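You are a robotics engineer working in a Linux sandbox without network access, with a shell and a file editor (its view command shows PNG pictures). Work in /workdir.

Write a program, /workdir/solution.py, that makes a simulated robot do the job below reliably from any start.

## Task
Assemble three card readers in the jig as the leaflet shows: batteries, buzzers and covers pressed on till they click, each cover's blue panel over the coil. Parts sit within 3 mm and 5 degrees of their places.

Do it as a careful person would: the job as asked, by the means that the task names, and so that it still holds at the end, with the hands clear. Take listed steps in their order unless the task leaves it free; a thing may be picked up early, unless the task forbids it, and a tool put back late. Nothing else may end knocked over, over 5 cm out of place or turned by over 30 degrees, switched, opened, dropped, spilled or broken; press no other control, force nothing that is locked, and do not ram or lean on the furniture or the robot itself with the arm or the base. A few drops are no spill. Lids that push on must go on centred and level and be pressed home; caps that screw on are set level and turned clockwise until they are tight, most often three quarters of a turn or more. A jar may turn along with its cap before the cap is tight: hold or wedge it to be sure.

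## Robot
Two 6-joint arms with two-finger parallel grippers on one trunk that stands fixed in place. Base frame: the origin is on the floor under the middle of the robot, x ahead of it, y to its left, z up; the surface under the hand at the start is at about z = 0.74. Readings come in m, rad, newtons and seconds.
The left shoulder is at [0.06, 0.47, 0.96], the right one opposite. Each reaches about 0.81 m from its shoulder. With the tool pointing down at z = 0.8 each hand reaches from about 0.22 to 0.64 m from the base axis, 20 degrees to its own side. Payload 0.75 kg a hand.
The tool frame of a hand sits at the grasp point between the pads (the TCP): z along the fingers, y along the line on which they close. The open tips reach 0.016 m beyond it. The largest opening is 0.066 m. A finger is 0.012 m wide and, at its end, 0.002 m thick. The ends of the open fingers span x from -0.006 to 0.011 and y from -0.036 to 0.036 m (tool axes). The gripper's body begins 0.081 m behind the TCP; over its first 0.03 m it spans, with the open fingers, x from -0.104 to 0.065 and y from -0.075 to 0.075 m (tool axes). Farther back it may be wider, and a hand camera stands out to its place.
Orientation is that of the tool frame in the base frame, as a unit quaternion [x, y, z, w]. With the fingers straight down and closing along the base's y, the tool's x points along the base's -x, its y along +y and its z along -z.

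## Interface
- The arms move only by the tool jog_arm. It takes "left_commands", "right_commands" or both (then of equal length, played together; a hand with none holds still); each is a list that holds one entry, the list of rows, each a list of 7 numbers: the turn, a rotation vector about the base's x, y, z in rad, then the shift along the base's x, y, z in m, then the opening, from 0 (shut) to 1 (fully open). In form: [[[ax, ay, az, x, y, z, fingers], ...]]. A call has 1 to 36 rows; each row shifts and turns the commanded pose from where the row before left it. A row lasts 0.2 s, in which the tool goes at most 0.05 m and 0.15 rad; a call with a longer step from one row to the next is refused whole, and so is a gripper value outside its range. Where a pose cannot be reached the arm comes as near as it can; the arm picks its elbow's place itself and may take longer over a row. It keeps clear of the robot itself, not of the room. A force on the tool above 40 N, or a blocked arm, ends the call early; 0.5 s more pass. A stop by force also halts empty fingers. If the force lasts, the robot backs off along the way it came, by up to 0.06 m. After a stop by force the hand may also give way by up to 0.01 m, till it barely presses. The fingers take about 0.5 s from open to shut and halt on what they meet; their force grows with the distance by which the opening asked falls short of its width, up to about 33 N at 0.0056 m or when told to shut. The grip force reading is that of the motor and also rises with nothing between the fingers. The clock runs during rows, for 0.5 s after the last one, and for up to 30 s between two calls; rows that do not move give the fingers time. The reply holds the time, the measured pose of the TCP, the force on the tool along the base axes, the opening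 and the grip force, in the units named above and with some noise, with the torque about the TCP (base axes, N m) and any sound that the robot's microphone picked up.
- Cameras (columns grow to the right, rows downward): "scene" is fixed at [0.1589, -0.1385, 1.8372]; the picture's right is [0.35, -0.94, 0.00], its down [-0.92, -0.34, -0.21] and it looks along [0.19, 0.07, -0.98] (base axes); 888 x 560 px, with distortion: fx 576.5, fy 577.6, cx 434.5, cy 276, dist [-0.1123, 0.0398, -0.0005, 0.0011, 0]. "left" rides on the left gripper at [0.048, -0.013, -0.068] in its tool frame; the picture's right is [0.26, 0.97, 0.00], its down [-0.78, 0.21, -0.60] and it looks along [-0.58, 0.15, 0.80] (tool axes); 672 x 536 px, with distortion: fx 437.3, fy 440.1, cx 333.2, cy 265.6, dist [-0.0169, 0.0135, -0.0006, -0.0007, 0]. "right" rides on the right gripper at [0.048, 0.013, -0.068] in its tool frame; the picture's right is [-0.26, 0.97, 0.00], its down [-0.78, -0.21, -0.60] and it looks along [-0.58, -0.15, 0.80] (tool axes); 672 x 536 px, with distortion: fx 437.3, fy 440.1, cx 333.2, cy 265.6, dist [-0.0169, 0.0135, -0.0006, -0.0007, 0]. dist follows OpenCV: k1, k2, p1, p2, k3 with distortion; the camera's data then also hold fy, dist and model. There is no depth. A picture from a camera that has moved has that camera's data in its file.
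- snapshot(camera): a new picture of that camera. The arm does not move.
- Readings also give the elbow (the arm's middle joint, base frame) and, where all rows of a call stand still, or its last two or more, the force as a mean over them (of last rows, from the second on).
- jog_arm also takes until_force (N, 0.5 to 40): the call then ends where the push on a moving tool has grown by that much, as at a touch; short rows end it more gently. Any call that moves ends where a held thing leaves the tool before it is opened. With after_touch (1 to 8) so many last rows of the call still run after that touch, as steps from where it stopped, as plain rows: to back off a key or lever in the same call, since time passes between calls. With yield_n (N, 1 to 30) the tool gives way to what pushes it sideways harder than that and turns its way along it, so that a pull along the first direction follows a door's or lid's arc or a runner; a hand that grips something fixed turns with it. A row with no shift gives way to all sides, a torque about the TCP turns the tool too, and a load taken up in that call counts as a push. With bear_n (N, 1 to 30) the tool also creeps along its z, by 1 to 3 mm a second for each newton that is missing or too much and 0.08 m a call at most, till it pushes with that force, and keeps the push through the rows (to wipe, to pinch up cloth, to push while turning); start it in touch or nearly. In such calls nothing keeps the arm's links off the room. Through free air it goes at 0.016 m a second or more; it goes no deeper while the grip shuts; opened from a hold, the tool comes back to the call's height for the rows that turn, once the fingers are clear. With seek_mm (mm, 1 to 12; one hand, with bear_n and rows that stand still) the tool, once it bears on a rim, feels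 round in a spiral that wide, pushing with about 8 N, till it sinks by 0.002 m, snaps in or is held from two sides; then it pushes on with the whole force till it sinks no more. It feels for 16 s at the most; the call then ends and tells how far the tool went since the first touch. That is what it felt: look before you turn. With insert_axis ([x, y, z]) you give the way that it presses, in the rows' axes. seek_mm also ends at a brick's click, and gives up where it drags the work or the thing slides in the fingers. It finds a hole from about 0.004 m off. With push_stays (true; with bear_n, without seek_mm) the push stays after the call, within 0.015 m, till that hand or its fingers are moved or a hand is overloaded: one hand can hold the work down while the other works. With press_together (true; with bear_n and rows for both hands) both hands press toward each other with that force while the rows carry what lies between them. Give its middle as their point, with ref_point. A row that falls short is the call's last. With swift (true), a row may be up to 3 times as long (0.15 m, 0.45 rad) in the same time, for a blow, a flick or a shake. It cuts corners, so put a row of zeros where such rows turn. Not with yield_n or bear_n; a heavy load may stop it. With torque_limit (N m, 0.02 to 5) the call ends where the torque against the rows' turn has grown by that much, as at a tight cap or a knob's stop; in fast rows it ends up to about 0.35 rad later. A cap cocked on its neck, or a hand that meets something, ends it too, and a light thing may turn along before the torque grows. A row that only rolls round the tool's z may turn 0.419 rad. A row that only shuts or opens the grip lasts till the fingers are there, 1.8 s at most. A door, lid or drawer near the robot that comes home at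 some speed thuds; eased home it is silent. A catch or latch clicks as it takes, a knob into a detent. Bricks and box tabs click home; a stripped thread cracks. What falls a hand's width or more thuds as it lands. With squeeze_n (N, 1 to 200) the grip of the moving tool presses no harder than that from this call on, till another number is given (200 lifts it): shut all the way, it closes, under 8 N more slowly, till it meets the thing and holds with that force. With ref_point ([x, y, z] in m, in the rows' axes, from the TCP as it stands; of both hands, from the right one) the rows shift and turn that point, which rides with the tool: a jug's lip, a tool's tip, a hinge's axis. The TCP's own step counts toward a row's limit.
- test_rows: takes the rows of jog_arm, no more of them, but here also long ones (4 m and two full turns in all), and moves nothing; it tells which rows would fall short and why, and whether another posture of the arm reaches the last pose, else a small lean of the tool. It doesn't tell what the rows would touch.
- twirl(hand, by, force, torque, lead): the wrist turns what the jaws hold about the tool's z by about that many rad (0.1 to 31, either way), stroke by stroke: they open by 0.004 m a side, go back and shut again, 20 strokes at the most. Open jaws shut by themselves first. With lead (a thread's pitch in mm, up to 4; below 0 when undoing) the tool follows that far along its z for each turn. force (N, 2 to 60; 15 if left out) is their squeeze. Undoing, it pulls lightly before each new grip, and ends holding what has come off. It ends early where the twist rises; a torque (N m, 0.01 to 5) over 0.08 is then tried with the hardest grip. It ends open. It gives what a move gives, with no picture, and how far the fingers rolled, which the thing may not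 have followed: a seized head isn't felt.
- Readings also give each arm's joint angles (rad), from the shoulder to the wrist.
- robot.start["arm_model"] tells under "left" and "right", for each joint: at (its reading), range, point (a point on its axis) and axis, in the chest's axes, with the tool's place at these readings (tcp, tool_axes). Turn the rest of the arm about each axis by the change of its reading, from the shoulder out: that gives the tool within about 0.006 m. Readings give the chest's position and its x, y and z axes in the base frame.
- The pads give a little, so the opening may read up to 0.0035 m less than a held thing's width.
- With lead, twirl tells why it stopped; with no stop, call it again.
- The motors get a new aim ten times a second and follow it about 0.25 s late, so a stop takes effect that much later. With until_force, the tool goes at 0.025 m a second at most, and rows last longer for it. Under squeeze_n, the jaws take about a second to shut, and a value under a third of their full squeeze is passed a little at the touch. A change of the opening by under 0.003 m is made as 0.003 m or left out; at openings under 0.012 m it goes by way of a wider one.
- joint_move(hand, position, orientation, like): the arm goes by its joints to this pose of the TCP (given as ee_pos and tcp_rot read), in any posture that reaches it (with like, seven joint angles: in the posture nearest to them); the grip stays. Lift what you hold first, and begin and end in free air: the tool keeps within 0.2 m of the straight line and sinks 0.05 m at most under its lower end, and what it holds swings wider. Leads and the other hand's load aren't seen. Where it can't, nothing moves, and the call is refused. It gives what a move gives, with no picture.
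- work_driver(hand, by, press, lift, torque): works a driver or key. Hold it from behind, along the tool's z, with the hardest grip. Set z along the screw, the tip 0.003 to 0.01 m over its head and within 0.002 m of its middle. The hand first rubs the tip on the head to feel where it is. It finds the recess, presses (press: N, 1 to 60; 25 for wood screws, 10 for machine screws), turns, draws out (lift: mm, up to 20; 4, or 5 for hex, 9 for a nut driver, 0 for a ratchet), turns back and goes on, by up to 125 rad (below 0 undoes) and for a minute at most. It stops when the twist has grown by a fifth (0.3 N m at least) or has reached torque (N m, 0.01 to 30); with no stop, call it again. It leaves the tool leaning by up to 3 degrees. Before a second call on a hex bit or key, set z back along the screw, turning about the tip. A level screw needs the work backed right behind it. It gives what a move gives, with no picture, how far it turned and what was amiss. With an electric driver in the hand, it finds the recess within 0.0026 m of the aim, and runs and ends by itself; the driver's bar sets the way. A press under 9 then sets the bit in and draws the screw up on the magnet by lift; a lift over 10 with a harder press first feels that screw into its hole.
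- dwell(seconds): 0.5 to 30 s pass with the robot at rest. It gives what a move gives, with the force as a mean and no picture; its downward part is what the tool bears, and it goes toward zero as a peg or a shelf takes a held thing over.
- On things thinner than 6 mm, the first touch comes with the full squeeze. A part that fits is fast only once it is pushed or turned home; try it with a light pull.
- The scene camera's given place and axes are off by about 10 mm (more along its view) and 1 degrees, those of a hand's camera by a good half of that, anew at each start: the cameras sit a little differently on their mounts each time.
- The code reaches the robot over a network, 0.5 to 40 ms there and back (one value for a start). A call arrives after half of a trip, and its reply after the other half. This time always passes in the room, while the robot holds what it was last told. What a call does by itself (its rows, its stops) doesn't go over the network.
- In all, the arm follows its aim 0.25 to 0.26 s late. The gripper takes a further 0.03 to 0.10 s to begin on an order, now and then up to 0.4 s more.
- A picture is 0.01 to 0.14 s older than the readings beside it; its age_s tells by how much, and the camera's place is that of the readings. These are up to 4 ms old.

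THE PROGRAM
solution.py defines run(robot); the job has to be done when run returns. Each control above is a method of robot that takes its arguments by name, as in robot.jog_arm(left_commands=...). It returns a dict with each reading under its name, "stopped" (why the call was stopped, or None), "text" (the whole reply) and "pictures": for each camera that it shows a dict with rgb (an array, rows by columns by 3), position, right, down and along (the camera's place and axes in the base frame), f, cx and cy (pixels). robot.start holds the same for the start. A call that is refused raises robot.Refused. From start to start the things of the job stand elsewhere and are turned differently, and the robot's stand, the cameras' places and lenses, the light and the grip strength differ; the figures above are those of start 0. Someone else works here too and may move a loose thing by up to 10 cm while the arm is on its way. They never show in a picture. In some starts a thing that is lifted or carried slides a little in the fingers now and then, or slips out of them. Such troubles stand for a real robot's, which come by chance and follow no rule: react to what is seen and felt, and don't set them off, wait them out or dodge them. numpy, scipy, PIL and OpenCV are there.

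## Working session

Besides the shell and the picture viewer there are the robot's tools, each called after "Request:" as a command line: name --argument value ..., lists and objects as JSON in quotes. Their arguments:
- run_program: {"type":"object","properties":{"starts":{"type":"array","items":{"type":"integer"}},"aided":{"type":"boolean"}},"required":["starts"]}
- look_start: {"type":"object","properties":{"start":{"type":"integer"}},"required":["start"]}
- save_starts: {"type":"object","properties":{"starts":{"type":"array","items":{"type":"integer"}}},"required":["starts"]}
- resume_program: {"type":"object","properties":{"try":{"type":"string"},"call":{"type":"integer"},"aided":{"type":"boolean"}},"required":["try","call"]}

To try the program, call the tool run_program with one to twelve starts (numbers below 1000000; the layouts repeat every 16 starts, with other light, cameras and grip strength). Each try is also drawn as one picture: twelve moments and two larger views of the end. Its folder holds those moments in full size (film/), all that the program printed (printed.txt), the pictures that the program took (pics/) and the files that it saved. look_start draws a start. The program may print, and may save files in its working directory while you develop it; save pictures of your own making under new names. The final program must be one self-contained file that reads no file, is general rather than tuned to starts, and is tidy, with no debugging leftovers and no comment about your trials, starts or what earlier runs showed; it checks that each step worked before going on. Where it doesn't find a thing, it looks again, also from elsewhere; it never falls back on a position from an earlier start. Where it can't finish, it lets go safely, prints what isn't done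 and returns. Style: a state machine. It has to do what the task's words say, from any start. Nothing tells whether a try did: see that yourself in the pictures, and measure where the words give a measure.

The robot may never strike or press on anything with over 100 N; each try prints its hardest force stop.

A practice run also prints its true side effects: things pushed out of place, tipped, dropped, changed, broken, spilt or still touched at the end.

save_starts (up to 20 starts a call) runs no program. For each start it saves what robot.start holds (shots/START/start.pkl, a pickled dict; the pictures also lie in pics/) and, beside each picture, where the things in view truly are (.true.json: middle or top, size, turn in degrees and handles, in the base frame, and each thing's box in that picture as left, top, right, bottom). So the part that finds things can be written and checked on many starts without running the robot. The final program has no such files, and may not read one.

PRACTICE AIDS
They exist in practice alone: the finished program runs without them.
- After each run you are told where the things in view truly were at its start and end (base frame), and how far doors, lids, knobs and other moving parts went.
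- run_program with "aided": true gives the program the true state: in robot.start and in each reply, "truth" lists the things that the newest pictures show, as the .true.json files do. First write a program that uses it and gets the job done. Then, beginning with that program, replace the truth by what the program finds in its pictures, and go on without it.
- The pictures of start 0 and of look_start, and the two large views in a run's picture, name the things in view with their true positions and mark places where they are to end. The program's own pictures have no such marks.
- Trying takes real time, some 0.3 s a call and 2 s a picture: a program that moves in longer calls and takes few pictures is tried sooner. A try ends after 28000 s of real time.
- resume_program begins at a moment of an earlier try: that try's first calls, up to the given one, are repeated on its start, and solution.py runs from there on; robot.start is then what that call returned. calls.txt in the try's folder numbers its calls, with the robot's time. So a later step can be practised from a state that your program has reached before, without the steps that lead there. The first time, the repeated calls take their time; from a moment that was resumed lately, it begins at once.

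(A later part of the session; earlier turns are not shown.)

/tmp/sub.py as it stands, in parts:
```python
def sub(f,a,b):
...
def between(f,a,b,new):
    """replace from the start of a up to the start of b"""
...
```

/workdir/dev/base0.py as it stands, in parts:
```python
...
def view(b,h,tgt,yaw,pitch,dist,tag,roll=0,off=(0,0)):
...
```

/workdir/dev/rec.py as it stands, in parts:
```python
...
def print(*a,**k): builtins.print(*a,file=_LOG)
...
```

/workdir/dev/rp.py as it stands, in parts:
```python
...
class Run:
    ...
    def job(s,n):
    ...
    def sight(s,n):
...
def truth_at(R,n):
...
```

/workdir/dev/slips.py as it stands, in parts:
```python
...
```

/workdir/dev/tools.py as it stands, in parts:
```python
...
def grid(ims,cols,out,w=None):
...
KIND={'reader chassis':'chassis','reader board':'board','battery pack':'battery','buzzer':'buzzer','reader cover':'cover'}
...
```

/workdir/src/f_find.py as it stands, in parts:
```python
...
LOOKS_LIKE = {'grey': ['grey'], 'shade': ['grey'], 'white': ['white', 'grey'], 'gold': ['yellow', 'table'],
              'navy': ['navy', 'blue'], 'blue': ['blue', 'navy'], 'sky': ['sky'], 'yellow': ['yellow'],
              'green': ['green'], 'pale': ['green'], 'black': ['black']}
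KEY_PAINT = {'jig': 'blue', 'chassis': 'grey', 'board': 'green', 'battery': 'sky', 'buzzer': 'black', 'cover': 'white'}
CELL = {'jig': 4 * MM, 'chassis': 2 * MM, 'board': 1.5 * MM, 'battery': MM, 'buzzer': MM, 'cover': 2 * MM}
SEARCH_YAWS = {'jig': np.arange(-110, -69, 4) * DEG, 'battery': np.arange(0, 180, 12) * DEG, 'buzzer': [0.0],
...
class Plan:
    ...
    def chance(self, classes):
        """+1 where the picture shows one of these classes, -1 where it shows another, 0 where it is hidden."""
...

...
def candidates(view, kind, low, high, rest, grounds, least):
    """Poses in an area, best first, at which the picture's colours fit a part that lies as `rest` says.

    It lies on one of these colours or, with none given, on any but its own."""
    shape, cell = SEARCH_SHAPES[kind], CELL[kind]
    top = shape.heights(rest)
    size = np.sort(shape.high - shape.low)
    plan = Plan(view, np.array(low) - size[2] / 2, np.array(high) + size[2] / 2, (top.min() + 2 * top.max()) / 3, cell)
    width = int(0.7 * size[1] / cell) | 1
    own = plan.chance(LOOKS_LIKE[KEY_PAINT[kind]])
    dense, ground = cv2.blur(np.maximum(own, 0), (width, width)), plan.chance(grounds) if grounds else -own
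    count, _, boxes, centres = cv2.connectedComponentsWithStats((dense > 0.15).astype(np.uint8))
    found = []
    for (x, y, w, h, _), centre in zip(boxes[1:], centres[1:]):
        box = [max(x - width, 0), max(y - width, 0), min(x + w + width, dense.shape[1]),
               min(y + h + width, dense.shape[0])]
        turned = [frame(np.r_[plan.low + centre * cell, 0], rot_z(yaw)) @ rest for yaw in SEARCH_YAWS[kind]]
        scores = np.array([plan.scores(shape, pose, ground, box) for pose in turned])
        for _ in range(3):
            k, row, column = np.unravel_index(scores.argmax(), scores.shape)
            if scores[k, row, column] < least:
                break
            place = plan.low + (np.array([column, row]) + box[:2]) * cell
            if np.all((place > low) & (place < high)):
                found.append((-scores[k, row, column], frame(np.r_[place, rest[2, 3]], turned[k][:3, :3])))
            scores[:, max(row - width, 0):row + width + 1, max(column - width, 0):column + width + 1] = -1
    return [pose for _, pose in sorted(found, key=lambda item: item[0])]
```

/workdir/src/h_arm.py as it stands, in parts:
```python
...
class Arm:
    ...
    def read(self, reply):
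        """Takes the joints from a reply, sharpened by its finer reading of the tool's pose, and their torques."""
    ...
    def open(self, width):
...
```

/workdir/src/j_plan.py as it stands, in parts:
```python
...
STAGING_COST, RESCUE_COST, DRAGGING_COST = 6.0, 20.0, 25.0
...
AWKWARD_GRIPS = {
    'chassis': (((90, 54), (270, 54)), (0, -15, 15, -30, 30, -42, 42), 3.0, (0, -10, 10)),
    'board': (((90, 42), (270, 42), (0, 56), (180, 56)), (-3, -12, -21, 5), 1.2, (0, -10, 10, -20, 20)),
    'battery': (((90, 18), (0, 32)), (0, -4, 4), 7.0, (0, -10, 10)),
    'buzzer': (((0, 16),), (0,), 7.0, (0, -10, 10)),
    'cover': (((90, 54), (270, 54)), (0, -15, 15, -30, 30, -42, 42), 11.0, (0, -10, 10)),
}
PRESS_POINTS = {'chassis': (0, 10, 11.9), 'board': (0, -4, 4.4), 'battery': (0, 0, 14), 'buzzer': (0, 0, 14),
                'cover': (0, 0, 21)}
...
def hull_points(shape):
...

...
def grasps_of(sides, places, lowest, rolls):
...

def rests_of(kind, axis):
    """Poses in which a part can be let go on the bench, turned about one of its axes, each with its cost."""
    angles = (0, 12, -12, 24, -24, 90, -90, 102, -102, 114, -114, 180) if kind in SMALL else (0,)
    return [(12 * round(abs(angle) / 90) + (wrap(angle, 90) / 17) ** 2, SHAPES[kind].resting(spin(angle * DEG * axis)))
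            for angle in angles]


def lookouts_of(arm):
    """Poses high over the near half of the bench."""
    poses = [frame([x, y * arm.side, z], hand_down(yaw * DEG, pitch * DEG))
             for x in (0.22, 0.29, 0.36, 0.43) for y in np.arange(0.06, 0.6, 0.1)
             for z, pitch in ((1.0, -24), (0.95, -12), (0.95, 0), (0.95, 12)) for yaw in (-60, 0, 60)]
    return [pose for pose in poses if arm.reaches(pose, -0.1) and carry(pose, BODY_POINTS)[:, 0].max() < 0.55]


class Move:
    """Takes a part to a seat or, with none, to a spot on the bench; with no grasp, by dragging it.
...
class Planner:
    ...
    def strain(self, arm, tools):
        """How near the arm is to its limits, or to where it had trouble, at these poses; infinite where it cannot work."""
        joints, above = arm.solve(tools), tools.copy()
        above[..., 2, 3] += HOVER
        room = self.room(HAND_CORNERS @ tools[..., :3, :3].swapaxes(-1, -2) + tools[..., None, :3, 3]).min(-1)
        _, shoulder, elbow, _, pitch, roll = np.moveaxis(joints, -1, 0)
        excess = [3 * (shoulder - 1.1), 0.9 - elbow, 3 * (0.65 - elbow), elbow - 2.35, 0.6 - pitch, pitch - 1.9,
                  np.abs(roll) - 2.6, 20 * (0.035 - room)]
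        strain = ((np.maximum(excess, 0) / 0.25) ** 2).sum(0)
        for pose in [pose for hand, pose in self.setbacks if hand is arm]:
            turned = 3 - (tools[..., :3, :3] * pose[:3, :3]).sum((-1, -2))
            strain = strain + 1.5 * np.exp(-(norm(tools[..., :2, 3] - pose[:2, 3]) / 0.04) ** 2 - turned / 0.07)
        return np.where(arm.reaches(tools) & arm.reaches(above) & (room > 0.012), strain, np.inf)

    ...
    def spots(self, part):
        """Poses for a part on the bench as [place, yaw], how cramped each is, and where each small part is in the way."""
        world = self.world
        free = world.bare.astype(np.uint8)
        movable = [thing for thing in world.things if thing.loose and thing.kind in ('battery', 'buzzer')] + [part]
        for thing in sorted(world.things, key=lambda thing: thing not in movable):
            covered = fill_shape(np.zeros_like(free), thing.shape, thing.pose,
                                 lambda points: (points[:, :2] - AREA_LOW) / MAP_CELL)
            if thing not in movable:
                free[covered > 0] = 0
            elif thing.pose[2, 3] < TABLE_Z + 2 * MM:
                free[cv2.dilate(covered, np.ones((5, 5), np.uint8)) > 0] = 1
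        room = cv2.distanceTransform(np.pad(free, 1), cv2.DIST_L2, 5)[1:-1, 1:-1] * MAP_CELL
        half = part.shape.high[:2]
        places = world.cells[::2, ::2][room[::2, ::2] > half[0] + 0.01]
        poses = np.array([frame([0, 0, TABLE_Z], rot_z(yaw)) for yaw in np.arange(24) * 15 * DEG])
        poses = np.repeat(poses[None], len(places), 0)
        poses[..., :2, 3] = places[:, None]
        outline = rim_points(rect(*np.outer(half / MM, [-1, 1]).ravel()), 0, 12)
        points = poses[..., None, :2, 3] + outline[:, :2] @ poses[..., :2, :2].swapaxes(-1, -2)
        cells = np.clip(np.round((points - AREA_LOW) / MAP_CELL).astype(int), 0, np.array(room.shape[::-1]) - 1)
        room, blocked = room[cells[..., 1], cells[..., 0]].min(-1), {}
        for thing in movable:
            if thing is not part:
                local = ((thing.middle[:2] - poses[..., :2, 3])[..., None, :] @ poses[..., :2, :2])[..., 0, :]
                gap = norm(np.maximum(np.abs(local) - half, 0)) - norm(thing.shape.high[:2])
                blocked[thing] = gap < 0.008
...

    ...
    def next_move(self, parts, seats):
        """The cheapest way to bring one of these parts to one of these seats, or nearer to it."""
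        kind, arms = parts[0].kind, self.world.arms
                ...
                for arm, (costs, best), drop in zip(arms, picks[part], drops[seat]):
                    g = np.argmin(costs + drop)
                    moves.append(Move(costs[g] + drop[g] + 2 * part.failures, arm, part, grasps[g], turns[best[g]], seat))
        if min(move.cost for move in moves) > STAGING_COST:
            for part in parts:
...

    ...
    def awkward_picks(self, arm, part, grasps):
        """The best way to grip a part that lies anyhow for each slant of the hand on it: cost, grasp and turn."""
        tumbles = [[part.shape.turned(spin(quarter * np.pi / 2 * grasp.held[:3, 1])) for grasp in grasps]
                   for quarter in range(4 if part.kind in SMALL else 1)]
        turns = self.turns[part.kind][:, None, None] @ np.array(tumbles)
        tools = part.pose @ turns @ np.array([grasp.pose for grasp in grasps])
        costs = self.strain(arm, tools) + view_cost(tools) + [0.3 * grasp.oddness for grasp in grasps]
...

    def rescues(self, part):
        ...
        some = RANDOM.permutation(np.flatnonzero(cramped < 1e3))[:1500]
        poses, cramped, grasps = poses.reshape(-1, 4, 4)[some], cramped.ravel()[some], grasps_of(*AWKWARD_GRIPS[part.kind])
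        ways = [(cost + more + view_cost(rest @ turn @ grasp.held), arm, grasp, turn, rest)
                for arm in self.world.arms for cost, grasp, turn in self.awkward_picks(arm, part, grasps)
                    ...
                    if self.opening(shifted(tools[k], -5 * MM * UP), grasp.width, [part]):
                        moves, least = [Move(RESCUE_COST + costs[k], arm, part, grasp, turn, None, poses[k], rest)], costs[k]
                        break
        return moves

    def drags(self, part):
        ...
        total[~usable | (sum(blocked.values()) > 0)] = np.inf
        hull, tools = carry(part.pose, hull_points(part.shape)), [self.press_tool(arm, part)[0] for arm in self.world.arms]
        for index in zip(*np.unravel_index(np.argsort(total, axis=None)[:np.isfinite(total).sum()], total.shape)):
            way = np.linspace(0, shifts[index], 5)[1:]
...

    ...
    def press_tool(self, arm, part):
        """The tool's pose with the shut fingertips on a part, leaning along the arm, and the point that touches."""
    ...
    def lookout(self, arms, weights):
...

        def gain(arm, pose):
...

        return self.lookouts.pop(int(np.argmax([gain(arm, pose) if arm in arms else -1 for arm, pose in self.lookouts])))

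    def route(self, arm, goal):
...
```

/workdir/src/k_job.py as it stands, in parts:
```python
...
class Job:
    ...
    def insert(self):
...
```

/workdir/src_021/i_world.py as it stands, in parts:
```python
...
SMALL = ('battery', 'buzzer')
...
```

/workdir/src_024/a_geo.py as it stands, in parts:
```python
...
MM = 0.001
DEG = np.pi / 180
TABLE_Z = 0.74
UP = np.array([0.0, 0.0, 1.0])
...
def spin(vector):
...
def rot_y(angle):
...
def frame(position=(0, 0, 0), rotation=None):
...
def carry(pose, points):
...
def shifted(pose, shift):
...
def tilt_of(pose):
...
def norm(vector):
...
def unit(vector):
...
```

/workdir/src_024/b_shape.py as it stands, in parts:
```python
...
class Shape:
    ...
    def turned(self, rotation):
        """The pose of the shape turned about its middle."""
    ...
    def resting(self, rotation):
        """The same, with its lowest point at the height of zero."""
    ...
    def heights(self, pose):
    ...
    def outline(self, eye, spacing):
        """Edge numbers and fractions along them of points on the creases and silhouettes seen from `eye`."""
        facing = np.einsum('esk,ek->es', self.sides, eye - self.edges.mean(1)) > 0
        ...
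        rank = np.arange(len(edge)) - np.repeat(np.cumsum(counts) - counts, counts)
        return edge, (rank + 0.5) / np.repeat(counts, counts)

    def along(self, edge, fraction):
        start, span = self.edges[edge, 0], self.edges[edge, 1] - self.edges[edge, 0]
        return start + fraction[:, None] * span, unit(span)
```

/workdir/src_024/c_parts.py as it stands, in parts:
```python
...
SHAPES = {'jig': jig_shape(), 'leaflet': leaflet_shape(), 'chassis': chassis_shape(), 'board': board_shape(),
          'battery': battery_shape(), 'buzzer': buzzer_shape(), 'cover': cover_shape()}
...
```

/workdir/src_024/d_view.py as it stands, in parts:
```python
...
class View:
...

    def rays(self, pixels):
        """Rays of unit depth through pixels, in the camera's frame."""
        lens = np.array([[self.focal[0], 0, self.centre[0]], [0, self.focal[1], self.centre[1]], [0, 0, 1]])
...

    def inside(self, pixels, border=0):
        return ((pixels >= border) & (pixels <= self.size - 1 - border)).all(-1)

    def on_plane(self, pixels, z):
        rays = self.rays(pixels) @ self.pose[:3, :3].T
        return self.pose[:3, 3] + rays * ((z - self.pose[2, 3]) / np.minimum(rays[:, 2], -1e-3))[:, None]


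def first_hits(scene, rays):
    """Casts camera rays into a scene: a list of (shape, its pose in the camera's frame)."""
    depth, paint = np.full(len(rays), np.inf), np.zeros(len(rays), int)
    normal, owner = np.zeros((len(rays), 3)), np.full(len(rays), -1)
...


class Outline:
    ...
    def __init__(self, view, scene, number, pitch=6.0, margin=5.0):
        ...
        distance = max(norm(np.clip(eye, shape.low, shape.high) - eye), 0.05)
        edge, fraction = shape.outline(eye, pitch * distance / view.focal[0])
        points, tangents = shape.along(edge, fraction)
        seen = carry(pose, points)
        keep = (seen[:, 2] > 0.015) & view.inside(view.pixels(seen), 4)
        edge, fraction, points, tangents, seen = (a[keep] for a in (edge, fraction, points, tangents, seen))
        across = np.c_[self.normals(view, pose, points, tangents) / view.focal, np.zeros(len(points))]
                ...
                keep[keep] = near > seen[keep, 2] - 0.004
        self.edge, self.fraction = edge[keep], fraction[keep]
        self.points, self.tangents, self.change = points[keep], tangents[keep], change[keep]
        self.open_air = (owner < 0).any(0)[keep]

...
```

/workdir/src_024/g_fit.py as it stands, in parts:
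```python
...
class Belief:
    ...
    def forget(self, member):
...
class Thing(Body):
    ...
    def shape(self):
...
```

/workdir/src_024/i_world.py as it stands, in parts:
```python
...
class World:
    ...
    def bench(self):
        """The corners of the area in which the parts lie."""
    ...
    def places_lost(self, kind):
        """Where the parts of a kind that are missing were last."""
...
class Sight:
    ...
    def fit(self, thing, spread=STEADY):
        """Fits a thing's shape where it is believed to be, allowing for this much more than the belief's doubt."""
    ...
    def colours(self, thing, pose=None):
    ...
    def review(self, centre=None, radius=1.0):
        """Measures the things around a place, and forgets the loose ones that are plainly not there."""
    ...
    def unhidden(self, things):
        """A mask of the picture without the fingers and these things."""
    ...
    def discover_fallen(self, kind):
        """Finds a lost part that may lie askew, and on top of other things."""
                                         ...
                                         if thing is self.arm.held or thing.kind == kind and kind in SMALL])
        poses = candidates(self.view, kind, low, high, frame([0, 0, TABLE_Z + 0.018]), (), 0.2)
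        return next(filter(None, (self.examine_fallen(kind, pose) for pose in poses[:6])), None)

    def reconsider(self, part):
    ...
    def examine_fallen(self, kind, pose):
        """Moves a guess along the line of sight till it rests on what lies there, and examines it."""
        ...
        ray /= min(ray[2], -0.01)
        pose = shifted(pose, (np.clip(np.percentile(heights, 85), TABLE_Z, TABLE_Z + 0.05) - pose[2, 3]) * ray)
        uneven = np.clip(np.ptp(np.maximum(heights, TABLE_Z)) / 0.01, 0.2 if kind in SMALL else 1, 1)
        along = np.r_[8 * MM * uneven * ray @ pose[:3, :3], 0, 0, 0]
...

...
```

```bash
cd /workdir; for r in 026_start159 026_start164; do ./pl $r | grep -v -E '^ (line|lower|lean|open)' | grep -B8 -A22 -E '^(bring|grip):' | cut -c1-170; echo; done
```

```text
 offset [0.3 0.1 -0.2 -0.9 -0.8 0.2]
[#317 342s] APPROACH left boar(363,204) pitch 0 -> spot [300.0 -50.0] cost 6.0
 look #319 l: boar q0.80 s2, boar q0.60 s2, batt q0.74 s4
[#319 349s] GRIP 
 held #336 q0.66 n696 s1 [-0.1 -0.5 0.2 0.3 0.7 -0.1]
 look #336 l: boar q0.66 s1, boar q0.59 s1, batt q0.77 s1
[#336 363s] BRING 
 #337 stopped in row 21 (left hand): the held thing left the tool; the commanded pose is now the measured one ['stopped in row 21 (left hand): the held thing left the too
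bring: the left arm was stopped: stopped in row 21 (left hand): the held thing left the tool; the commanded pose is now the measured one
[#337 368s] RECOVER 
 forget boar(349,35)
 look #342 l: jig q0.75 s0, chas q0.67 s0, chas q0.71 s1, batt q0.80 s0, buzz q0.93 s0, batt q0.96 s0, buzz q0.90 s0, buzz q0.96 s0
 new boar(351,51) boar q0.91 s9 z2 t0 
[#342 372s] APPROACH right boar(351,51) pitch -5 -> nest 2 cost 0.1
 look #345 r: boar q0.81 s7, batt q0.83 s1, buzz q0.92 s1
[#345 383s] GRIP 
 held #364 q0.63 n625 s1 [0.0 0.7 0.3 1.0 -0.7 -0.2]
 look #364 r: boar q0.63 s1, batt q0.90 s0
[#364 399s] BRING 
[#366 408s] INSERT 
 look #367 r: jig q0.89 s1, chas q0.60 s1, chas q0.80 s0
 look #373 r: jig q0.85 s0, chas q0.66 s1, chas q0.81 s0
[#390 429s] INSPECT 
 look #391 r: chas q0.66 s0, boar q0.95 s0, jig q0.86 s0, chas q0.74 s0
 offset [-0.5 0.7 0.6 -0.5 -0.6 0.2]
[#391 429s] APPROACH left boar(364,125) pitch -20 -> spot [290.0 -130.0] cost 6.7
 look #394 l: boar q0.98 s1, batt q0.79 s0
[#394 442s] GRIP 
 held #409 q0.81 n454 s0 [-0.0 -0.1 0.1 0.4 -0.6 0.2]
 look #409 l: boar q0.81 s0, batt q0.94 s4
[#409 455s] BRING 

 look #142 r: jig q0.79 s1
[#157 202s] INSPECT 
 look #158 r: jig q0.90 s0, chas q0.69 s0
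 offset [-0.5 0.5 0.2 -0.1 0.1 -0.2]
[#158 202s] APPROACH left chas(687,465) pitch -25 -> spot [420.0 -50.0] cost 7.4
 look #161 l: chas q0.79 s1
[#161 214s] GRIP 
 #182 stopped in row 6 (left hand): the held thing left the tool; the commanded pose is now the measured one ['stopped in row 6 (left hand): the held thing left the tool;
grip: the left arm was stopped: stopped in row 6 (left hand): the held thing left the tool; the commanded pose is now the measured one
[#182 235s] RECOVER 
 forget chas(684,466)
 look #187 l: 
 new chas(688,465) chas q0.77 s1 z0 t0 
[#187 239s] APPROACH left chas(688,465) pitch 25 -> spot [410.0 -60.0] cost 7.6
 look #189 l: chas q0.74 s1
[#189 247s] GRIP 
 held #210 q0.61 n2115 s0 [0.1 -0.4 0.3 -0.4 0.6 0.0]
 look #210 l: chas q0.61 s0
[#210 266s] BRING 
[#211 274s] SET_DOWN 
 look #212 l: 
 look #226 l: jig q0.60 s19, chas q0.76 s0
[#226 286s] PREVIEW 
 look #229 r: jig q0.72 s1, chas q0.79 s1
[#229 298s] APPROACH right chas(411,-60) pitch -35 -> nest 1 cost 1.0
 look #232 r: jig q0.49 s1, chas q0.77 s0, buzz q0.82 s1
[#232 307s] GRIP 
 held #247 q0.63 n1643 s0 [-0.0 0.6 0.4 -0.1 -0.2 -0.2]
 look #247 r: chas q0.63 s0, buzz q0.77 s1
[#247 320s] BRING 
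[#249 332s] INSERT 
```

```bash
cd /workdir; export OMP_NUM_THREADS=1 OPENBLAS_NUM_THREADS=1; python3 dev/slips.py | cut -c1-220; ./pl 024_start138 | grep -v -E '^ (line|lower|lean|open)' | grep -B8 -A12 -E '^(bring|grip):' | cut -c1-170
```

```text
015_start11 OK [('set_down', 'chas', ['left the fingers'], [])]
015_start15 OK [('insert', 'buzz', ['turned'], [])]
019_start2 OK [('insert', 'buzz', ['turned'], [])]
019_start27 OK [('bring', 'chas', ['row 5'], [])]
020_start37 OK [('insert', 'batt', ['turned'], [])]
020_start44 FAIL [('bring', 'boar', ['row 14'], [])]
021_start110 FAIL [('grip', 'chas', ['turned'], [])]
022_start112 OK [('set_down', 'batt', ['turned'], ['new batt(320,37) batt q1.00 s2 z-0 t0 FALLEN'])]
023_start129 OK [('bring', 'chas', ['row 5'], []), ('bring', 'boar', ['row 8'], [])]
024_start138 FAIL [('insert', 'boar', ['row 5'], ['new buzz(234,-57) buzz q0.75 s1 z0 t2 FALLEN'])]
025_start150 OK [('insert', 'chas', ['turned'], []), ('grip', 'chas', ['turned'], []), ('insert', 'cove', ['turned'], [])]
026_start159 OK [('bring', 'boar', ['row 21'], [])]
026_start164 OK [('grip', 'chas', ['row 6'], [])]
103
```

```bash
cd /workdir; export OMP_NUM_THREADS=1 OPENBLAS_NUM_THREADS=1; ./pl 024_start138 | grep -v -E '^ (line|lower|lean|open)' | grep -B12 -A12 -E '^insert:' | cut -c1-170; cat dev/z9.py
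```

```text
 look #259 l: boar q0.66 s34
[#259 328s] BRING 
[#260 332s] INSERT 
 look #261 l: leaf q1.00 s1, jig q0.87 s2, boar q0.87 s1
 look #269 l: jig q0.94 s1, leaf q1.00 s1, boar q0.81 s0
 look #286 l: jig q0.97 s0, leaf q1.00 s1, boar q0.83 s0
 look #288 l: jig q0.88 s0, leaf q1.00 s1, boar q0.87 s0
 look #294 l: jig q0.89 s0, leaf q1.00 s0, boar q0.88 s0
 look #308 l: jig q0.93 s0, leaf q1.00 s1, boar q0.80 s0
 look #310 l: jig q0.85 s0, leaf q1.00 s0, boar q0.85 s0
 look #316 l: jig q0.95 s0, leaf q1.00 s1, boar q0.88 s0
 #324 stopped in row 5 (left hand): the held thing left the tool; the commanded pose is now the measured one ['stopped in row 5 (left hand): the held thing left the tool;
insert: the left arm was stopped: stopped in row 5 (left hand): the held thing left the tool; the commanded pose is now the measured one
[#324 397s] RECOVER 
 forget boar(481,13)
 unseen #329 chas(460,9)
 look #329 l: leaf q0.99 s3, jig q0.92 s4, boar q0.83 s0
[#329 402s] APPROACH left boar(316,325) pitch -10 -> spot [310.0 -80.0] cost 6.1
 look #331 l: boar q0.98 s1
[#331 410s] GRIP 
 held #348 q0.81 n527 s0 [0.1 0.2 -0.1 0.1 -0.5 -0.1]
 look #348 l: boar q0.81 s0
[#348 425s] BRING 
[#349 430s] SET_DOWN 
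 look #350 l: batt q0.92 s0
exec(open('/workdir/dev/rp.py').read())
ims=[]
for a in sys.argv[2:]:
    r,n=a.split(':'); im=Run(r).pic(int(n))[1]['rgb'][:,:,::-1].copy(); cv2.putText(im,a,(5,25),0,0.7,(0,0,255),2); ims.append(im)
grid(ims,int(sys.argv[1]),'z9.png',w=500)
```

```bash
cd /workdir; export OMP_NUM_THREADS=1 OPENBLAS_NUM_THREADS=1; python3 dev/z9.py 2 024_start138:316 024_start138:329; ./pl 024_start138 | grep -v -E '^ (line|lower|lean|open)' | awk '/#349/{f=1} f' | cut -c1-150 | head -120 | tail -70; ./pl 020_start44 | grep -v -E '^ (line|lower|lean|open)' | grep -A14 -E '^bring:' | cut -c1-150
```

```text
 look #350 l: batt q0.92 s0
 new buzz(234,-57) buzz q0.75 s1 z0 t2 FALLEN
 look #359 l: boar q0.97 s0, batt q0.92 s0, buzz q0.71 s0
[#359 438s] APPROACH right boar(310,-79) pitch 5 -> nest 2 cost 0.0
 look #362 r: boar q0.86 s2, batt q0.91 s0, buzz q0.71 s0
[#362 446s] GRIP 
 held #377 q0.74 n518 s0 [-0.0 0.3 0.0 0.0 -0.4 0.0]
 look #377 r: boar q0.74 s0, batt q0.88 s1, buzz q0.64 s0
[#377 459s] BRING 
[#378 463s] INSERT 
 look #379 r: jig q0.95 s2, buzz q0.97 s0
 look #383 r: jig q0.80 s1, buzz q0.91 s0
[#393 474s] INSPECT 
 look #394 r: chas q0.73 s0, boar q0.83 s0, jig q0.84 s1, buzz q0.89 s0
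 offset [-0.6 0.4 0.6 -0.2 -1.1 -0.1]
[#394 474s] SEARCH 
 look #396 r: leaf q0.80 s2, jig q0.81 s1, chas q0.75 s1, chas q0.61 s1, chas q0.70 s0, boar q0.88 s0, boar q0.89 s0, batt q1.00 s0, batt q1.00 s0, bu
[#396 478s] SEARCH 
 look #398 r: leaf q0.85 s1, jig q0.82 s1, chas q0.80 s1, chas q0.76 s0, chas q0.79 s0, boar q0.93 s0, boar q0.90 s1, batt q0.86 s0, buzz q0.97 s0
[#398 482s] SEARCH 
 look #400 r: cove q0.99 s1, cove q1.00 s0
[#400 489s] SEARCH 
 look #402 r: leaf q1.00 s1, jig q0.90 s6, chas q0.72 s2, chas q0.73 s1, boar q0.90 s0, cove q1.00 s0, cove q1.00 s0, buzz q0.97 s0
[#402 492s] SEARCH 
 look #404 r: leaf q0.99 s3, jig q0.77 s1, chas q0.74 s0, chas q0.56 s0, chas q0.77 s0, boar q0.91 s0, boar q0.94 s0, batt q1.00 s0, batt q1.00 s0, bu
[#404 498s] SEARCH 
 look #406 r: cove q1.00 s0, buzz q0.90 s0
[#406 503s] SEARCH 
 look #409 l: leaf q1.00 s2, jig q0.80 s1, boar q0.82 s0
[#409 509s] SEARCH 
 look #411 l: 
[#411 512s] SEARCH 
 unseen #413 buzz(233,-57)
 look #413 l: leaf q1.00 s1, jig q0.79 s0, chas q0.56 s0, chas q0.71 s0, boar q0.86 s0, batt q0.91 s0, batt q1.00 s0
[#413 516s] SEARCH 
 look #415 l: leaf q0.96 s5, jig q0.89 s1, chas q0.75 s2, chas q0.49 s1, chas q0.74 s1, boar q0.93 s1, boar q0.88 s0, cove q0.89 s0, batt q0.94 s0, bu
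[#415 521s] SEARCH 
 look #417 l: 
[#417 527s] SEARCH 
 look #420 r: cove q1.00 s0, cove q1.00 s0
[#420 532s] SEARCH 
 look #422 r: leaf q0.76 s2, jig q0.82 s1, boar q0.77 s0, cove q1.00 s0, cove q1.00 s0, buzz q0.98 s0
[#422 534s] SEARCH 
 look #424 r: jig q0.74 s0, cove q1.00 s0, cove q1.00 s0, buzz q0.99 s0
[#424 539s] SEARCH 
 look #426 r: leaf q0.92 s0, jig q0.93 s7, boar q0.88 s0, cove q1.00 s0, buzz q0.96 s0
[#426 543s] SEARCH 
 look #428 r: cove q1.00 s0, cove q1.00 s0
[#428 548s] SEARCH 
 look #431 l: 
[#431 552s] SEARCH 
 look #433 l: 
[#433 555s] SEARCH 
 unseen #435 chas(460,9)
 look #435 l: leaf q0.90 s2, jig q0.93 s1, chas q0.77 s0, boar q0.93 s0
 new boar(479,100) boar q1.00 s0 z36 t3 FALLEN
[#435 559s] SEARCH 
 look #437 l: jig q0.77 s2, chas q0.76 s0, chas q0.73 s0, batt q0.94 s0, batt q0.92 s0
[#437 564s] SEARCH 
 look #439 l: 
[#439 570s] SEARCH 
 look #441 l: leaf q0.83 s4, jig q0.92 s0, chas q0.51 s1, chas q0.68 s3, boar q0.88 s1, boar q0.86 s0, cove q0.96 s0, batt q1.00 s0, buzz q0.98 s0
[#441 574s] SEARCH 
 look #443 l: leaf q0.95 s1, jig q0.94 s2, boar q0.90 s0
[#443 579s] SEARCH 
 look #446 r: leaf q0.83 s2, jig q0.91 s1, chas q0.74 s1, chas q0.50 s0, chas q0.78 s0, boar q0.92 s0, boar q0.90 s0, cove q1.00 s0, batt q0.94 s0, bu
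[#446 588s] FINISH 
[#447 595s] REPORT 
Not done: the board of reader 2, the battery of reader 1, the battery of reader 2, the battery of reader 3, the buzzer of reader 1, the buzzer of read
END t=595 calls=447 cpu=94
bring: the right arm was stopped: stopped in row 14 (right hand): the held thing left the tool; the commanded pose is now the measured one
[#334 429s] RECOVER 
 forget boar(483,-176)
 unseen #339 chas(464,-175)
 look #339 r: leaf q1.00 s0, jig q0.81 s3, boar q0.73 s1, buzz q0.88 s0
[#339 433s] SEARCH 
 look #341 r: leaf q1.00 s1, jig q0.79 s2, chas q0.62 s3, chas q0.68 s0, boar q0.86 s1, cove q0.99 s1, batt q1.00 s1, batt q1.00 s0, buzz q0.79 s0, bu
[#341 437s] SEARCH 
 look #343 r: leaf q1.00 s2, jig q0.78 s1, chas q0.72 s0, chas q0.58 s1, chas q0.72 s0, boar q0.89 s1, boar q0.80 s1, batt q1.00 s0, buzz q1.00 s0
[#343 442s] SEARCH 
 look #345 r: leaf q0.65 s0, cove q1.00 s0, cove q0.90 s0, buzz q0.84 s1
[#345 447s] SEARCH 
 look #348 l: leaf q1.00 s0, jig q0.84 s1, chas q0.70 s1, boar q0.74 s1
[#348 452s] SEARCH 
 look #350 l: 
```

View /workdir/v/z9.png

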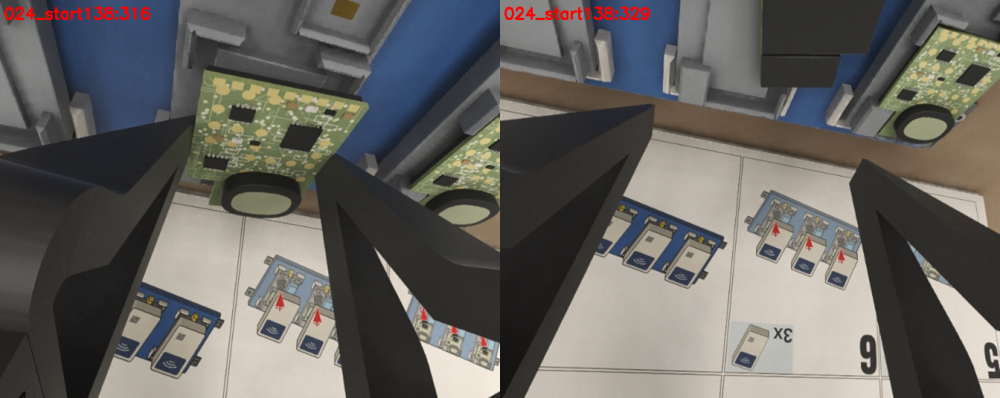

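```bash
cd /workdir; cat > dev/lint.py <<'EOF'
import ast,glob,re,collections
src=''.join(open(f).read() for f in sorted(glob.glob('/workdir/src/*.py')))
for f in sorted(glob.glob('/workdir/src/*.py')):
    for i,l in enumerate(open(f),1):
        if len(l.rstrip('\n'))>120: print(f[9:],i,len(l)-1)
        if l.rstrip('\n')!=l.rstrip(): print('trailing',f,i)
t=ast.parse(src); words=collections.Counter(re.findall(r'[A-Za-z_]\w*',src))
names=set()
for n in ast.walk(t):
    if isinstance(n,(ast.FunctionDef,ast.ClassDef)): names.add(n.name)
    if isinstance(n,ast.Name) and isinstance(n.ctx,ast.Store): names.add(n.id)
    if isinstance(n,ast.Attribute) and isinstance(n.ctx,ast.Store): names.add(n.attr)
print('once:',[n for n in names if words[n]<2])
loads={n.attr for n in ast.walk(t) if isinstance(n,ast.Attribute) and isinstance(n.ctx,ast.Load)}
print('attrs never read:',{n.attr for n in ast.walk(t) if isinstance(n,ast.Attribute) and isinstance(n.ctx,ast.Store)}-loads)
for fn in ast.walk(t):
    if isinstance(fn,ast.FunctionDef):
        st={n.id for n in ast.walk(fn) if isinstance(n,ast.Name) and isinstance(n.ctx,ast.Store)}|{a.arg for a in fn.args.args}
        ld={n.id for n in ast.walk(fn) if isinstance(n,ast.Name) and isinstance(n.ctx,ast.Load)}
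        if st-ld-{'_','self'}: print(fn.name,'unused',st-ld-{'_','self'})
print('no docstring:',[n.name for n in ast.walk(t) if isinstance(n,(ast.FunctionDef,ast.ClassDef)) and not ast.get_docstring(n) and n.end_lineno-n.lineno>8])
print(len(src.splitlines()),'lines')
EOF
python3 dev/lint.py
```

```text
src/j_plan.py 187 123
src/j_plan.py 214 122
src/j_plan.py 287 122
src/j_plan.py 361 123
src/j_plan.py 372 125
src/j_plan.py 384 123
src/j_plan.py 464 121
once: ['__str__', 'on_plane']
attrs never read: {'edge', 'fraction'}
candidates unused {'count'}
no docstring: ['jig_shape', 'chassis_shape', 'board_shape', 'Planner', 'prism', 'done', '__init__', '__init__', '__init__', '__init__', '__init__', '__init__', 'run', 'choose', 'drag', 'approach', 'grip', 'bring', 'put_aside', 'set_down', 'insert', 'inspect', 'press']
2522 lines
```

```bash
cd /workdir; export OMP_NUM_THREADS=1 OPENBLAS_NUM_THREADS=1; cp -r src src_026; grep -l "on_plane" dev/*.py | head; grep -ln "\.edge\b\|\.fraction" dev/*.py; cat > /tmp/e.py <<'EOF'
import sys; sys.path.insert(0,'/workdir/dev')
from sub import *
between('src/d_view.py','\n    def on_plane','\n\ndef first_hits','')
between('src/d_view.py','\n    def rays','\n    def inside','')
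sub('src/d_view.py',"""        edge, fraction = shape.outline(eye, pitch * distance / view.focal[0])
        points, tangents = shape.along(edge, fraction)
""","""        points, tangents = shape.outline(eye, pitch * distance / view.focal[0])
""")
sub('src/d_view.py',"edge, fraction, points, tangents, seen = (a[keep] for a in (edge, fraction, points, tangents, seen))","points, tangents, seen = points[keep], tangents[keep], seen[keep]")
sub('src/d_view.py',"        self.edge, self.fraction = edge[keep], fraction[keep]\n","")
sub('src/b_shape.py','"""Edge numbers and fractions along them of points on the creases and silhouettes seen from `eye`."""','"""Points on the creases and silhouettes that face `eye`, and the edges\' directions there."""')
sub('src/b_shape.py',"""        return edge, (rank + 0.5) / np.repeat(counts, counts)

    def along(self, edge, fraction):
        start, span = self.edges[edge, 0], self.edges[edge, 1] - self.edges[edge, 0]
        return start + fraction[:, None] * span, unit(span)
""","""        start, span = self.edges[edge, 0], self.edges[edge, 1] - self.edges[edge, 0]
        return start + ((rank + 0.5) / np.repeat(counts, counts))[:, None] * span, unit(span)
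""")
sub('src/f_find.py',"    count, _, boxes, centres = cv2.connectedComponentsWithStats((dense > 0.15).astype(np.uint8))","    boxes, centres = cv2.connectedComponentsWithStats((dense > 0.15).astype(np.uint8))[2:]")
# a board on its back
sub('src/f_find.py',"    own = plan.chance(LOOKS_LIKE[KEY_PAINT[kind]])","    own = plan.chance(LOOKS_LIKE[(KEY_PAINT if rest[2, 2] > 0 else UNDERSIDE_PAINT)[kind]])")
sub('src/f_find.py',"CELL = {","UNDERSIDE_PAINT = {'board': 'black'}\nCELL = {")
sub('src/i_world.py',"""        poses = candidates(self.view, kind, low, high, frame([0, 0, TABLE_Z + 0.018]), (), 0.2)
        return next(filter(None, (self.examine_fallen(kind, pose) for pose in poses[:6])), None)
""","""        rest = frame([0, 0, TABLE_Z + 0.018])
        poses = candidates(self.view, kind, low, high, rest, (), 0.2)[:6]
        if kind in UNDERSIDE_PAINT:
            poses += candidates(self.view, kind, low, high, rest @ SHAPES[kind].resting(rot_y(np.pi)), (), 0.62)[:2]
        return next(filter(None, (self.examine_fallen(kind, pose) for pose in poses)), None)
""")
sub('src/i_world.py',"""        pose = shifted(pose, (np.clip(np.percentile(heights, 85), TABLE_Z, TABLE_Z + 0.05) - pose[2, 3]) * ray)
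""","""        ground = np.clip(np.percentile(heights, 85), TABLE_Z, TABLE_Z + 0.05)
        pose = shifted(pose, (ground - shape.heights(pose).min()) * ray)
""")
between('src/j_plan.py','def rests_of','def lookouts_of','''def rests_of(kind, axis):
    """Poses in which a part can be let go on the bench, turned about one of its axes, each with its cost."""
    return [(cost, shifted(SHAPES[kind].resting(spin(angle * DEG * way * axis)), height * MM * UP))
            for angle, height, cost in RESTS.get(kind, [(0, 0, 0)]) for way in ((1, -1) if angle % 180 else (1,))]


def tumbles_of(kind, axis):
    """The turns after which a part offers the same width to fingers that close along one of its axes."""
    turns = np.outer([0, 0.5, 1, 1.5], axis) if kind in SMALL else np.outer([0, 1], np.cross(axis, UP))
    return [SHAPES[kind].turned(spin(np.pi * turn)) for turn in turns]


''')
sub('src/j_plan.py',"PRESS_POINTS =","""
# How a part that lay askew may be let go: its slant in degrees, its height in mm, and the cost of that.
RESTS = dict.fromkeys(SMALL, ((0, 0, 0), (12, 0, 0.5), (24, 0, 2), (90, 0, 12), (102, 0, 12.5), (114, 0, 14),
                              (180, 0, 24)))
RESTS['board'] = (0, 0, 0), (50, 20, 6), (62, 8, 8), (62, 20, 10), (50, 40, 12), (180, 0, 35)
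PRESS_POINTS =""")
sub('src/j_plan.py',"""        tumbles = [[part.shape.turned(spin(quarter * np.pi / 2 * grasp.held[:3, 1])) for grasp in grasps]
                   for quarter in range(4 if part.kind in SMALL else 1)]
        turns = self.turns[part.kind][:, None, None] @ np.array(tumbles)
""","""        tumbles = np.stack([tumbles_of(part.kind, grasp.held[:3, 1]) for grasp in grasps], 1)
        turns = self.turns[part.kind][:, None, None] @ tumbles
""")
# long lines
sub('src/j_plan.py','"""How near the arm is to its limits, or to where it had trouble, at these poses; infinite where it cannot work."""','"""How near the arm is to its limits, or to where it had trouble; infinite where it cannot work."""')
sub('src/j_plan.py','"""Poses for a part on the bench as [place, yaw], how cramped each is, and where each small part is in the way."""','"""Poses for a part on the bench as [place, yaw], how cramped each is, and where small parts are in the way."""')
sub('src/j_plan.py',"""                    g = np.argmin(costs + drop)
                    moves.append(Move(costs[g] + drop[g] + 2 * part.failures, arm, part, grasps[g], turns[best[g]], seat))
""","""                    totals = costs + drop + 2 * part.failures
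                    g = np.argmin(totals)
                    moves.append(Move(totals[g], arm, part, grasps[g], turns[best[g]], seat))
""")
sub('src/j_plan.py',"""        poses, cramped, grasps = poses.reshape(-1, 4, 4)[some], cramped.ravel()[some], grasps_of(*AWKWARD_GRIPS[part.kind])
""","""        poses, cramped = poses.reshape(-1, 4, 4)[some], cramped.ravel()[some]
        grasps = grasps_of(*AWKWARD_GRIPS[part.kind])
""")
sub('src/j_plan.py',"""                        moves, least = [Move(RESCUE_COST + costs[k], arm, part, grasp, turn, None, poses[k], rest)], costs[k]
""","""                        least = costs[k]
                        moves = [Move(RESCUE_COST + least, arm, part, grasp, turn, spot=poses[k], rest=rest)]
""")
sub('src/j_plan.py',"""        hull, tools = carry(part.pose, hull_points(part.shape)), [self.press_tool(arm, part)[0] for arm in self.world.arms]
""","""        hull = carry(part.pose, hull_points(part.shape))
        tools = [self.press_tool(arm, part)[0] for arm in self.world.arms]
""")
sub('src/j_plan.py',"""        return self.lookouts.pop(int(np.argmax([gain(arm, pose) if arm in arms else -1 for arm, pose in self.lookouts])))
""","""        gains = [gain(arm, pose) if arm in arms else -1 for arm, pose in self.lookouts]
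        return self.lookouts.pop(int(np.argmax(gains)))
""")
EOF
python3 /tmp/e.py; python3 dev/lint.py; grep -n "\.rays(" src/*.py dev/tools.py dev/rp.py; cat dev/p2.py
```

```text
dev/tools.py
once: ['__str__']
attrs never read: set()
no docstring: ['jig_shape', 'chassis_shape', 'board_shape', 'Planner', 'prism', 'done', '__init__', '__init__', '__init__', '__init__', '__init__', '__init__', 'run', 'choose', 'drag', 'approach', 'grip', 'bring', 'put_aside', 'set_down', 'insert', 'inspect', 'press']
2526 lines
dev/tools.py:66:    ok,r,t=cv2.solvePnP(np.array(obj,float)*MM,v.rays(px)[:,:2].copy(),np.eye(3),None,flags=cv2.SOLVEPNP_SQPNP)
dev/tools.py:74:    a=unit(pose[:3,3]); b2=unit(v.rays([v.pixels(pose[:3,3])+b])[0]); return frame(rotation=spin(np.cross(a,b2)))@pose
exec(open('/workdir/dev/rp.py').read())
for a in sys.argv[1:]:
    r,n=a.split(':'); R=Run(r); n=min([k for k in R.snaps if k>=int(n)]); j=R.job(n); w=j.world; P=Planner(w); j.planner=P
    waiting=[s for s in j.seats if not s.done]; kind=waiting[0].kind
    S=R.sight(n); w=S.world; j=S.job; P=Planner(w); waiting=[s for s in j.seats if not s.done]
    if os.environ.get('RE'):
        for t in w.loose(kind):
            if norm(t.middle-S.view.pose[:3,3])<CLOSE and (t.pose[2,3]>TABLE_Z+0.004 or not t.level): w.forget(t)
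        S.review().discover_fallen(kind)
    parts=w.loose(kind); print(a,n,kind,[(np.round(t.middle*1e3),round(tilt_of(t.pose)/DEG)) for t in parts])
    astray=[p for p in parts if p.pose[2,3]>TABLE_Z+FOAM_HEIGHT+4*MM or not p.level]
    t=time.time(); m=P.next_move(astray or parts,[s for s in waiting if s.kind==kind]); t=time.time()-t
    if m is None: print('   none %.1fs'%t); continue
    T=m.tool if m.grasp else np.eye(4)
    print('   %.1fs cost %.1f'%(t,m.cost),m.arm.name,'seat' if m.seat else np.round(m.spot[:2,3]*1e3),'drag' if not m.grasp else 'w%.0f odd%.1f lean %.0f closing %.0f turn %.0f rest %.0f open %s'%(m.grasp.width*1e3,m.grasp.oddness,180-tilt_of(T)/DEG,np.arcsin(T[2,1])/DEG,tilt_of(m.turn)/DEG,tilt_of(m.rest)/DEG,P.grip_opening(T,m.grasp.width,m.part,TIGHT)))
```

```bash
cd /workdir; export OMP_NUM_THREADS=1 OPENBLAS_NUM_THREADS=1; cat > dev/u1.py <<'EOF'
exec(open('/workdir/dev/rp.py').read())
R=Run(sys.argv[1])
for n in R.snaps:
    if not int(sys.argv[2])<=n<=int(sys.argv[3]): continue
    S=R.sight(n); w=S.world; t0=time.time(); S.review(); p=S.discover_fallen('board')
    T=[(t['centre'],t.get('yaw'),t.get('tilt')) for t in truth_at(R,n) if KIND.get(t['name'])=='board']
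    if p is None: print(n,'none',len(w.places_lost('board'))); continue
    f=S.fit(p); print(n,np.round(p.middle*1e3),'tilt %.0f yaw %.0f q%.2f n%d'%(tilt_of(p.pose)/DEG,np.arctan2(p.pose[1,0],p.pose[0,0])/DEG,f.quality,f.count),S.colours(p),[t for t in T if norm(np.array(t[0])-p.middle)<0.03])
    if os.environ.get('PLAN'):
        P=Planner(w); t=time.time(); m=P.next_move([p],[s for s in S.job.seats if not s.done and s.kind=='board']); t=time.time()-t
        if m is None: print('   none %.1fs'%t); continue
        T=m.tool; print('   %.1fs cost %.1f'%(t,m.cost),m.arm.name,np.round(m.spot[:2,3]*1e3),'w%.0f odd%.1f lean %.0f closing %.0f turn %.0f rest %.0f z%.0f'%(m.grasp.width*1e3,m.grasp.oddness,180-tilt_of(T)/DEG,np.arcsin(T[2,1])/DEG,tilt_of(m.turn)/DEG,tilt_of(m.rest)/DEG,1e3*p.shape.heights(m.rest).min()), 'end lean %.0f'%(180-tilt_of(m.spot@m.rest@m.turn@m.grasp.held)/DEG))
EOF
PLAN=1 python3 dev/u1.py 024_start138 329 440
```

```text
329 none 1
331 none 1
337 none 1
348 none 1
350 none 1
359 none 1
362 [476.  91. 777.] tilt 1 yaw -90 q0.55 n118 (np.float64(0.7231270358306189), np.float64(0.7766413577064832)) [([0.48, 0.1, 0.774], -90.0, 0)]
   4.3s cost 22.9 left [260.  20.] w56 odd4.0 lean 13 closing -10 turn 0 rest 0 z0 end lean 10
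368 none 1
377 none 1
379 none 1
383 none 1
394 none 1
396 none 1
398 none 1
400 none 1
402 none 1
404 none 1
406 none 1
409 none 1
411 none 1
413 [467.  32. 766.] tilt 178 yaw 105 q0.87 n98 (np.float64(0.9545454545454546), np.float64(0.8416464828783535)) [([0.459, 0.033, 0.775], 105.0, 179)]
   5.8s cost 58.2 left [260.  20.] w56 odd4.1 lean 17 closing -11 turn 180 rest 180 z0 end lean 15
415 none 1
417 none 1
420 none 1
422 none 1
424 none 1
426 none 1
428 none 1
431 none 1
433 none 1
435 [480. 100. 780.] tilt 2 yaw -91 q0.97 n34 (np.float64(0.9310344827586207), np.float64(0.8996211080811918)) [([0.48, 0.1, 0.774], -90.0, 0)]Traceback (most recent call last):
  File "/workdir/dev/u1.py", line 12, in <module>
    T=m.tool; print('   %.1fs cost %.1f'%(t,m.cost),m.arm.name,np.round(m.spot[:2,3]*1e3),'w%.0f odd%.1f lean %.0f closing %.0f turn %.0f rest %.0f z%.0f'%(m.grasp.width*1e3,m.grasp.oddness,180-tilt_of(T)/DEG,np.arcsin(T[2,1])/DEG,tilt_of(m.turn)/DEG,tilt_of(m.rest)/DEG,1e3*p.shape.heights(m.rest).min()), 'end lean %.0f'%(180-tilt_of(m.spot@m.rest@m.turn@m.grasp.held)/DEG))
                                                                        ~~~~~~^^^^^^
TypeError: 'NoneType' object is not subscriptable
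```

```bash
cd /workdir; export OMP_NUM_THREADS=1 OPENBLAS_NUM_THREADS=1; cat > dev/u2.py <<'EOF'
exec(open('/workdir/dev/rp.py').read())
R=Run(sys.argv[1]); ims=[]
for n in map(int,sys.argv[2:]):
    S=R.sight(n); w=S.world; S.review(); S.view.clear=S.unhidden([])
    pl=np.array(w.places_lost('board')); low,high=np.clip([pl.min(0)-0.15,pl.max(0)+0.15],*w.bench())
    rest=frame([0,0,TABLE_Z+0.018])@SHAPES['board'].resting(rot_y(np.pi))
    print(n,[[np.round(p[:2,3]*1e3).tolist()+[round(np.arctan2(p[1,0],p[0,0])/DEG)] for p in candidates(S.view,'board',low,high,rest,(),l)] for l in (0.2,0.4,0.5,0.62)])
    for p in candidates(S.view,'board',low,high,rest,(),0.3)[:3]:
        t=S.examine_fallen('board',p)
        if t: f=S.fit(t); print('    ',np.round(t.middle*1e3),'tilt %.0f yaw %.0f q%.2f n%d'%(tilt_of(t.pose)/DEG,np.arctan2(t.pose[1,0],t.pose[0,0])/DEG,f.quality,f.count),np.round(S.colours(t),2)); w.things.remove(t); w.belief.forget(t)
    im=S.view.rgb[:,:,::-1].copy(); cv2.putText(im,str(n),(5,25),0,0.7,(0,0,255),2); ims.append(im)
grid(ims,3,'z9.png',w=500)
EOF
python3 dev/u2.py 024_start138 329 394 396 398 402 404 409 413 415
```

```text
329 [[[468.0, 35.0, 110]], [[468.0, 35.0, 110]], [], []]
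     [463.  33. 771.] tilt 179 yaw 104 q0.90 n89 [0.47 0.92]
394 [[], [], [], []]
396 [[[468.0, 36.0, 110]], [[468.0, 36.0, 110]], [[468.0, 36.0, 110]], []]
     [466.  36. 767.] tilt 180 yaw 104 q0.70 n115 [0.97 0.88]
398 [[], [], [], []]
402 [[], [], [], []]
404 [[[471.0, 36.0, 100]], [[471.0, 36.0, 100]], [[471.0, 36.0, 100]], []]
     [467.  35. 767.] tilt 179 yaw 104 q0.76 n104 [0.97 0.87]
409 [[], [], [], []]
413 [[[468.0, 32.0, 100]], [[468.0, 32.0, 100]], [[468.0, 32.0, 100]], [[468.0, 32.0, 100]]]
     [467.  32. 766.] tilt 179 yaw 105 q0.85 n98 [0.96 0.84]
415 [[[465.0, 30.0, 110]], [[465.0, 30.0, 110]], [[465.0, 30.0, 110]], []]
     [463.  30. 768.] tilt 177 yaw 105 q0.80 n143 [0.96 0.78]
```

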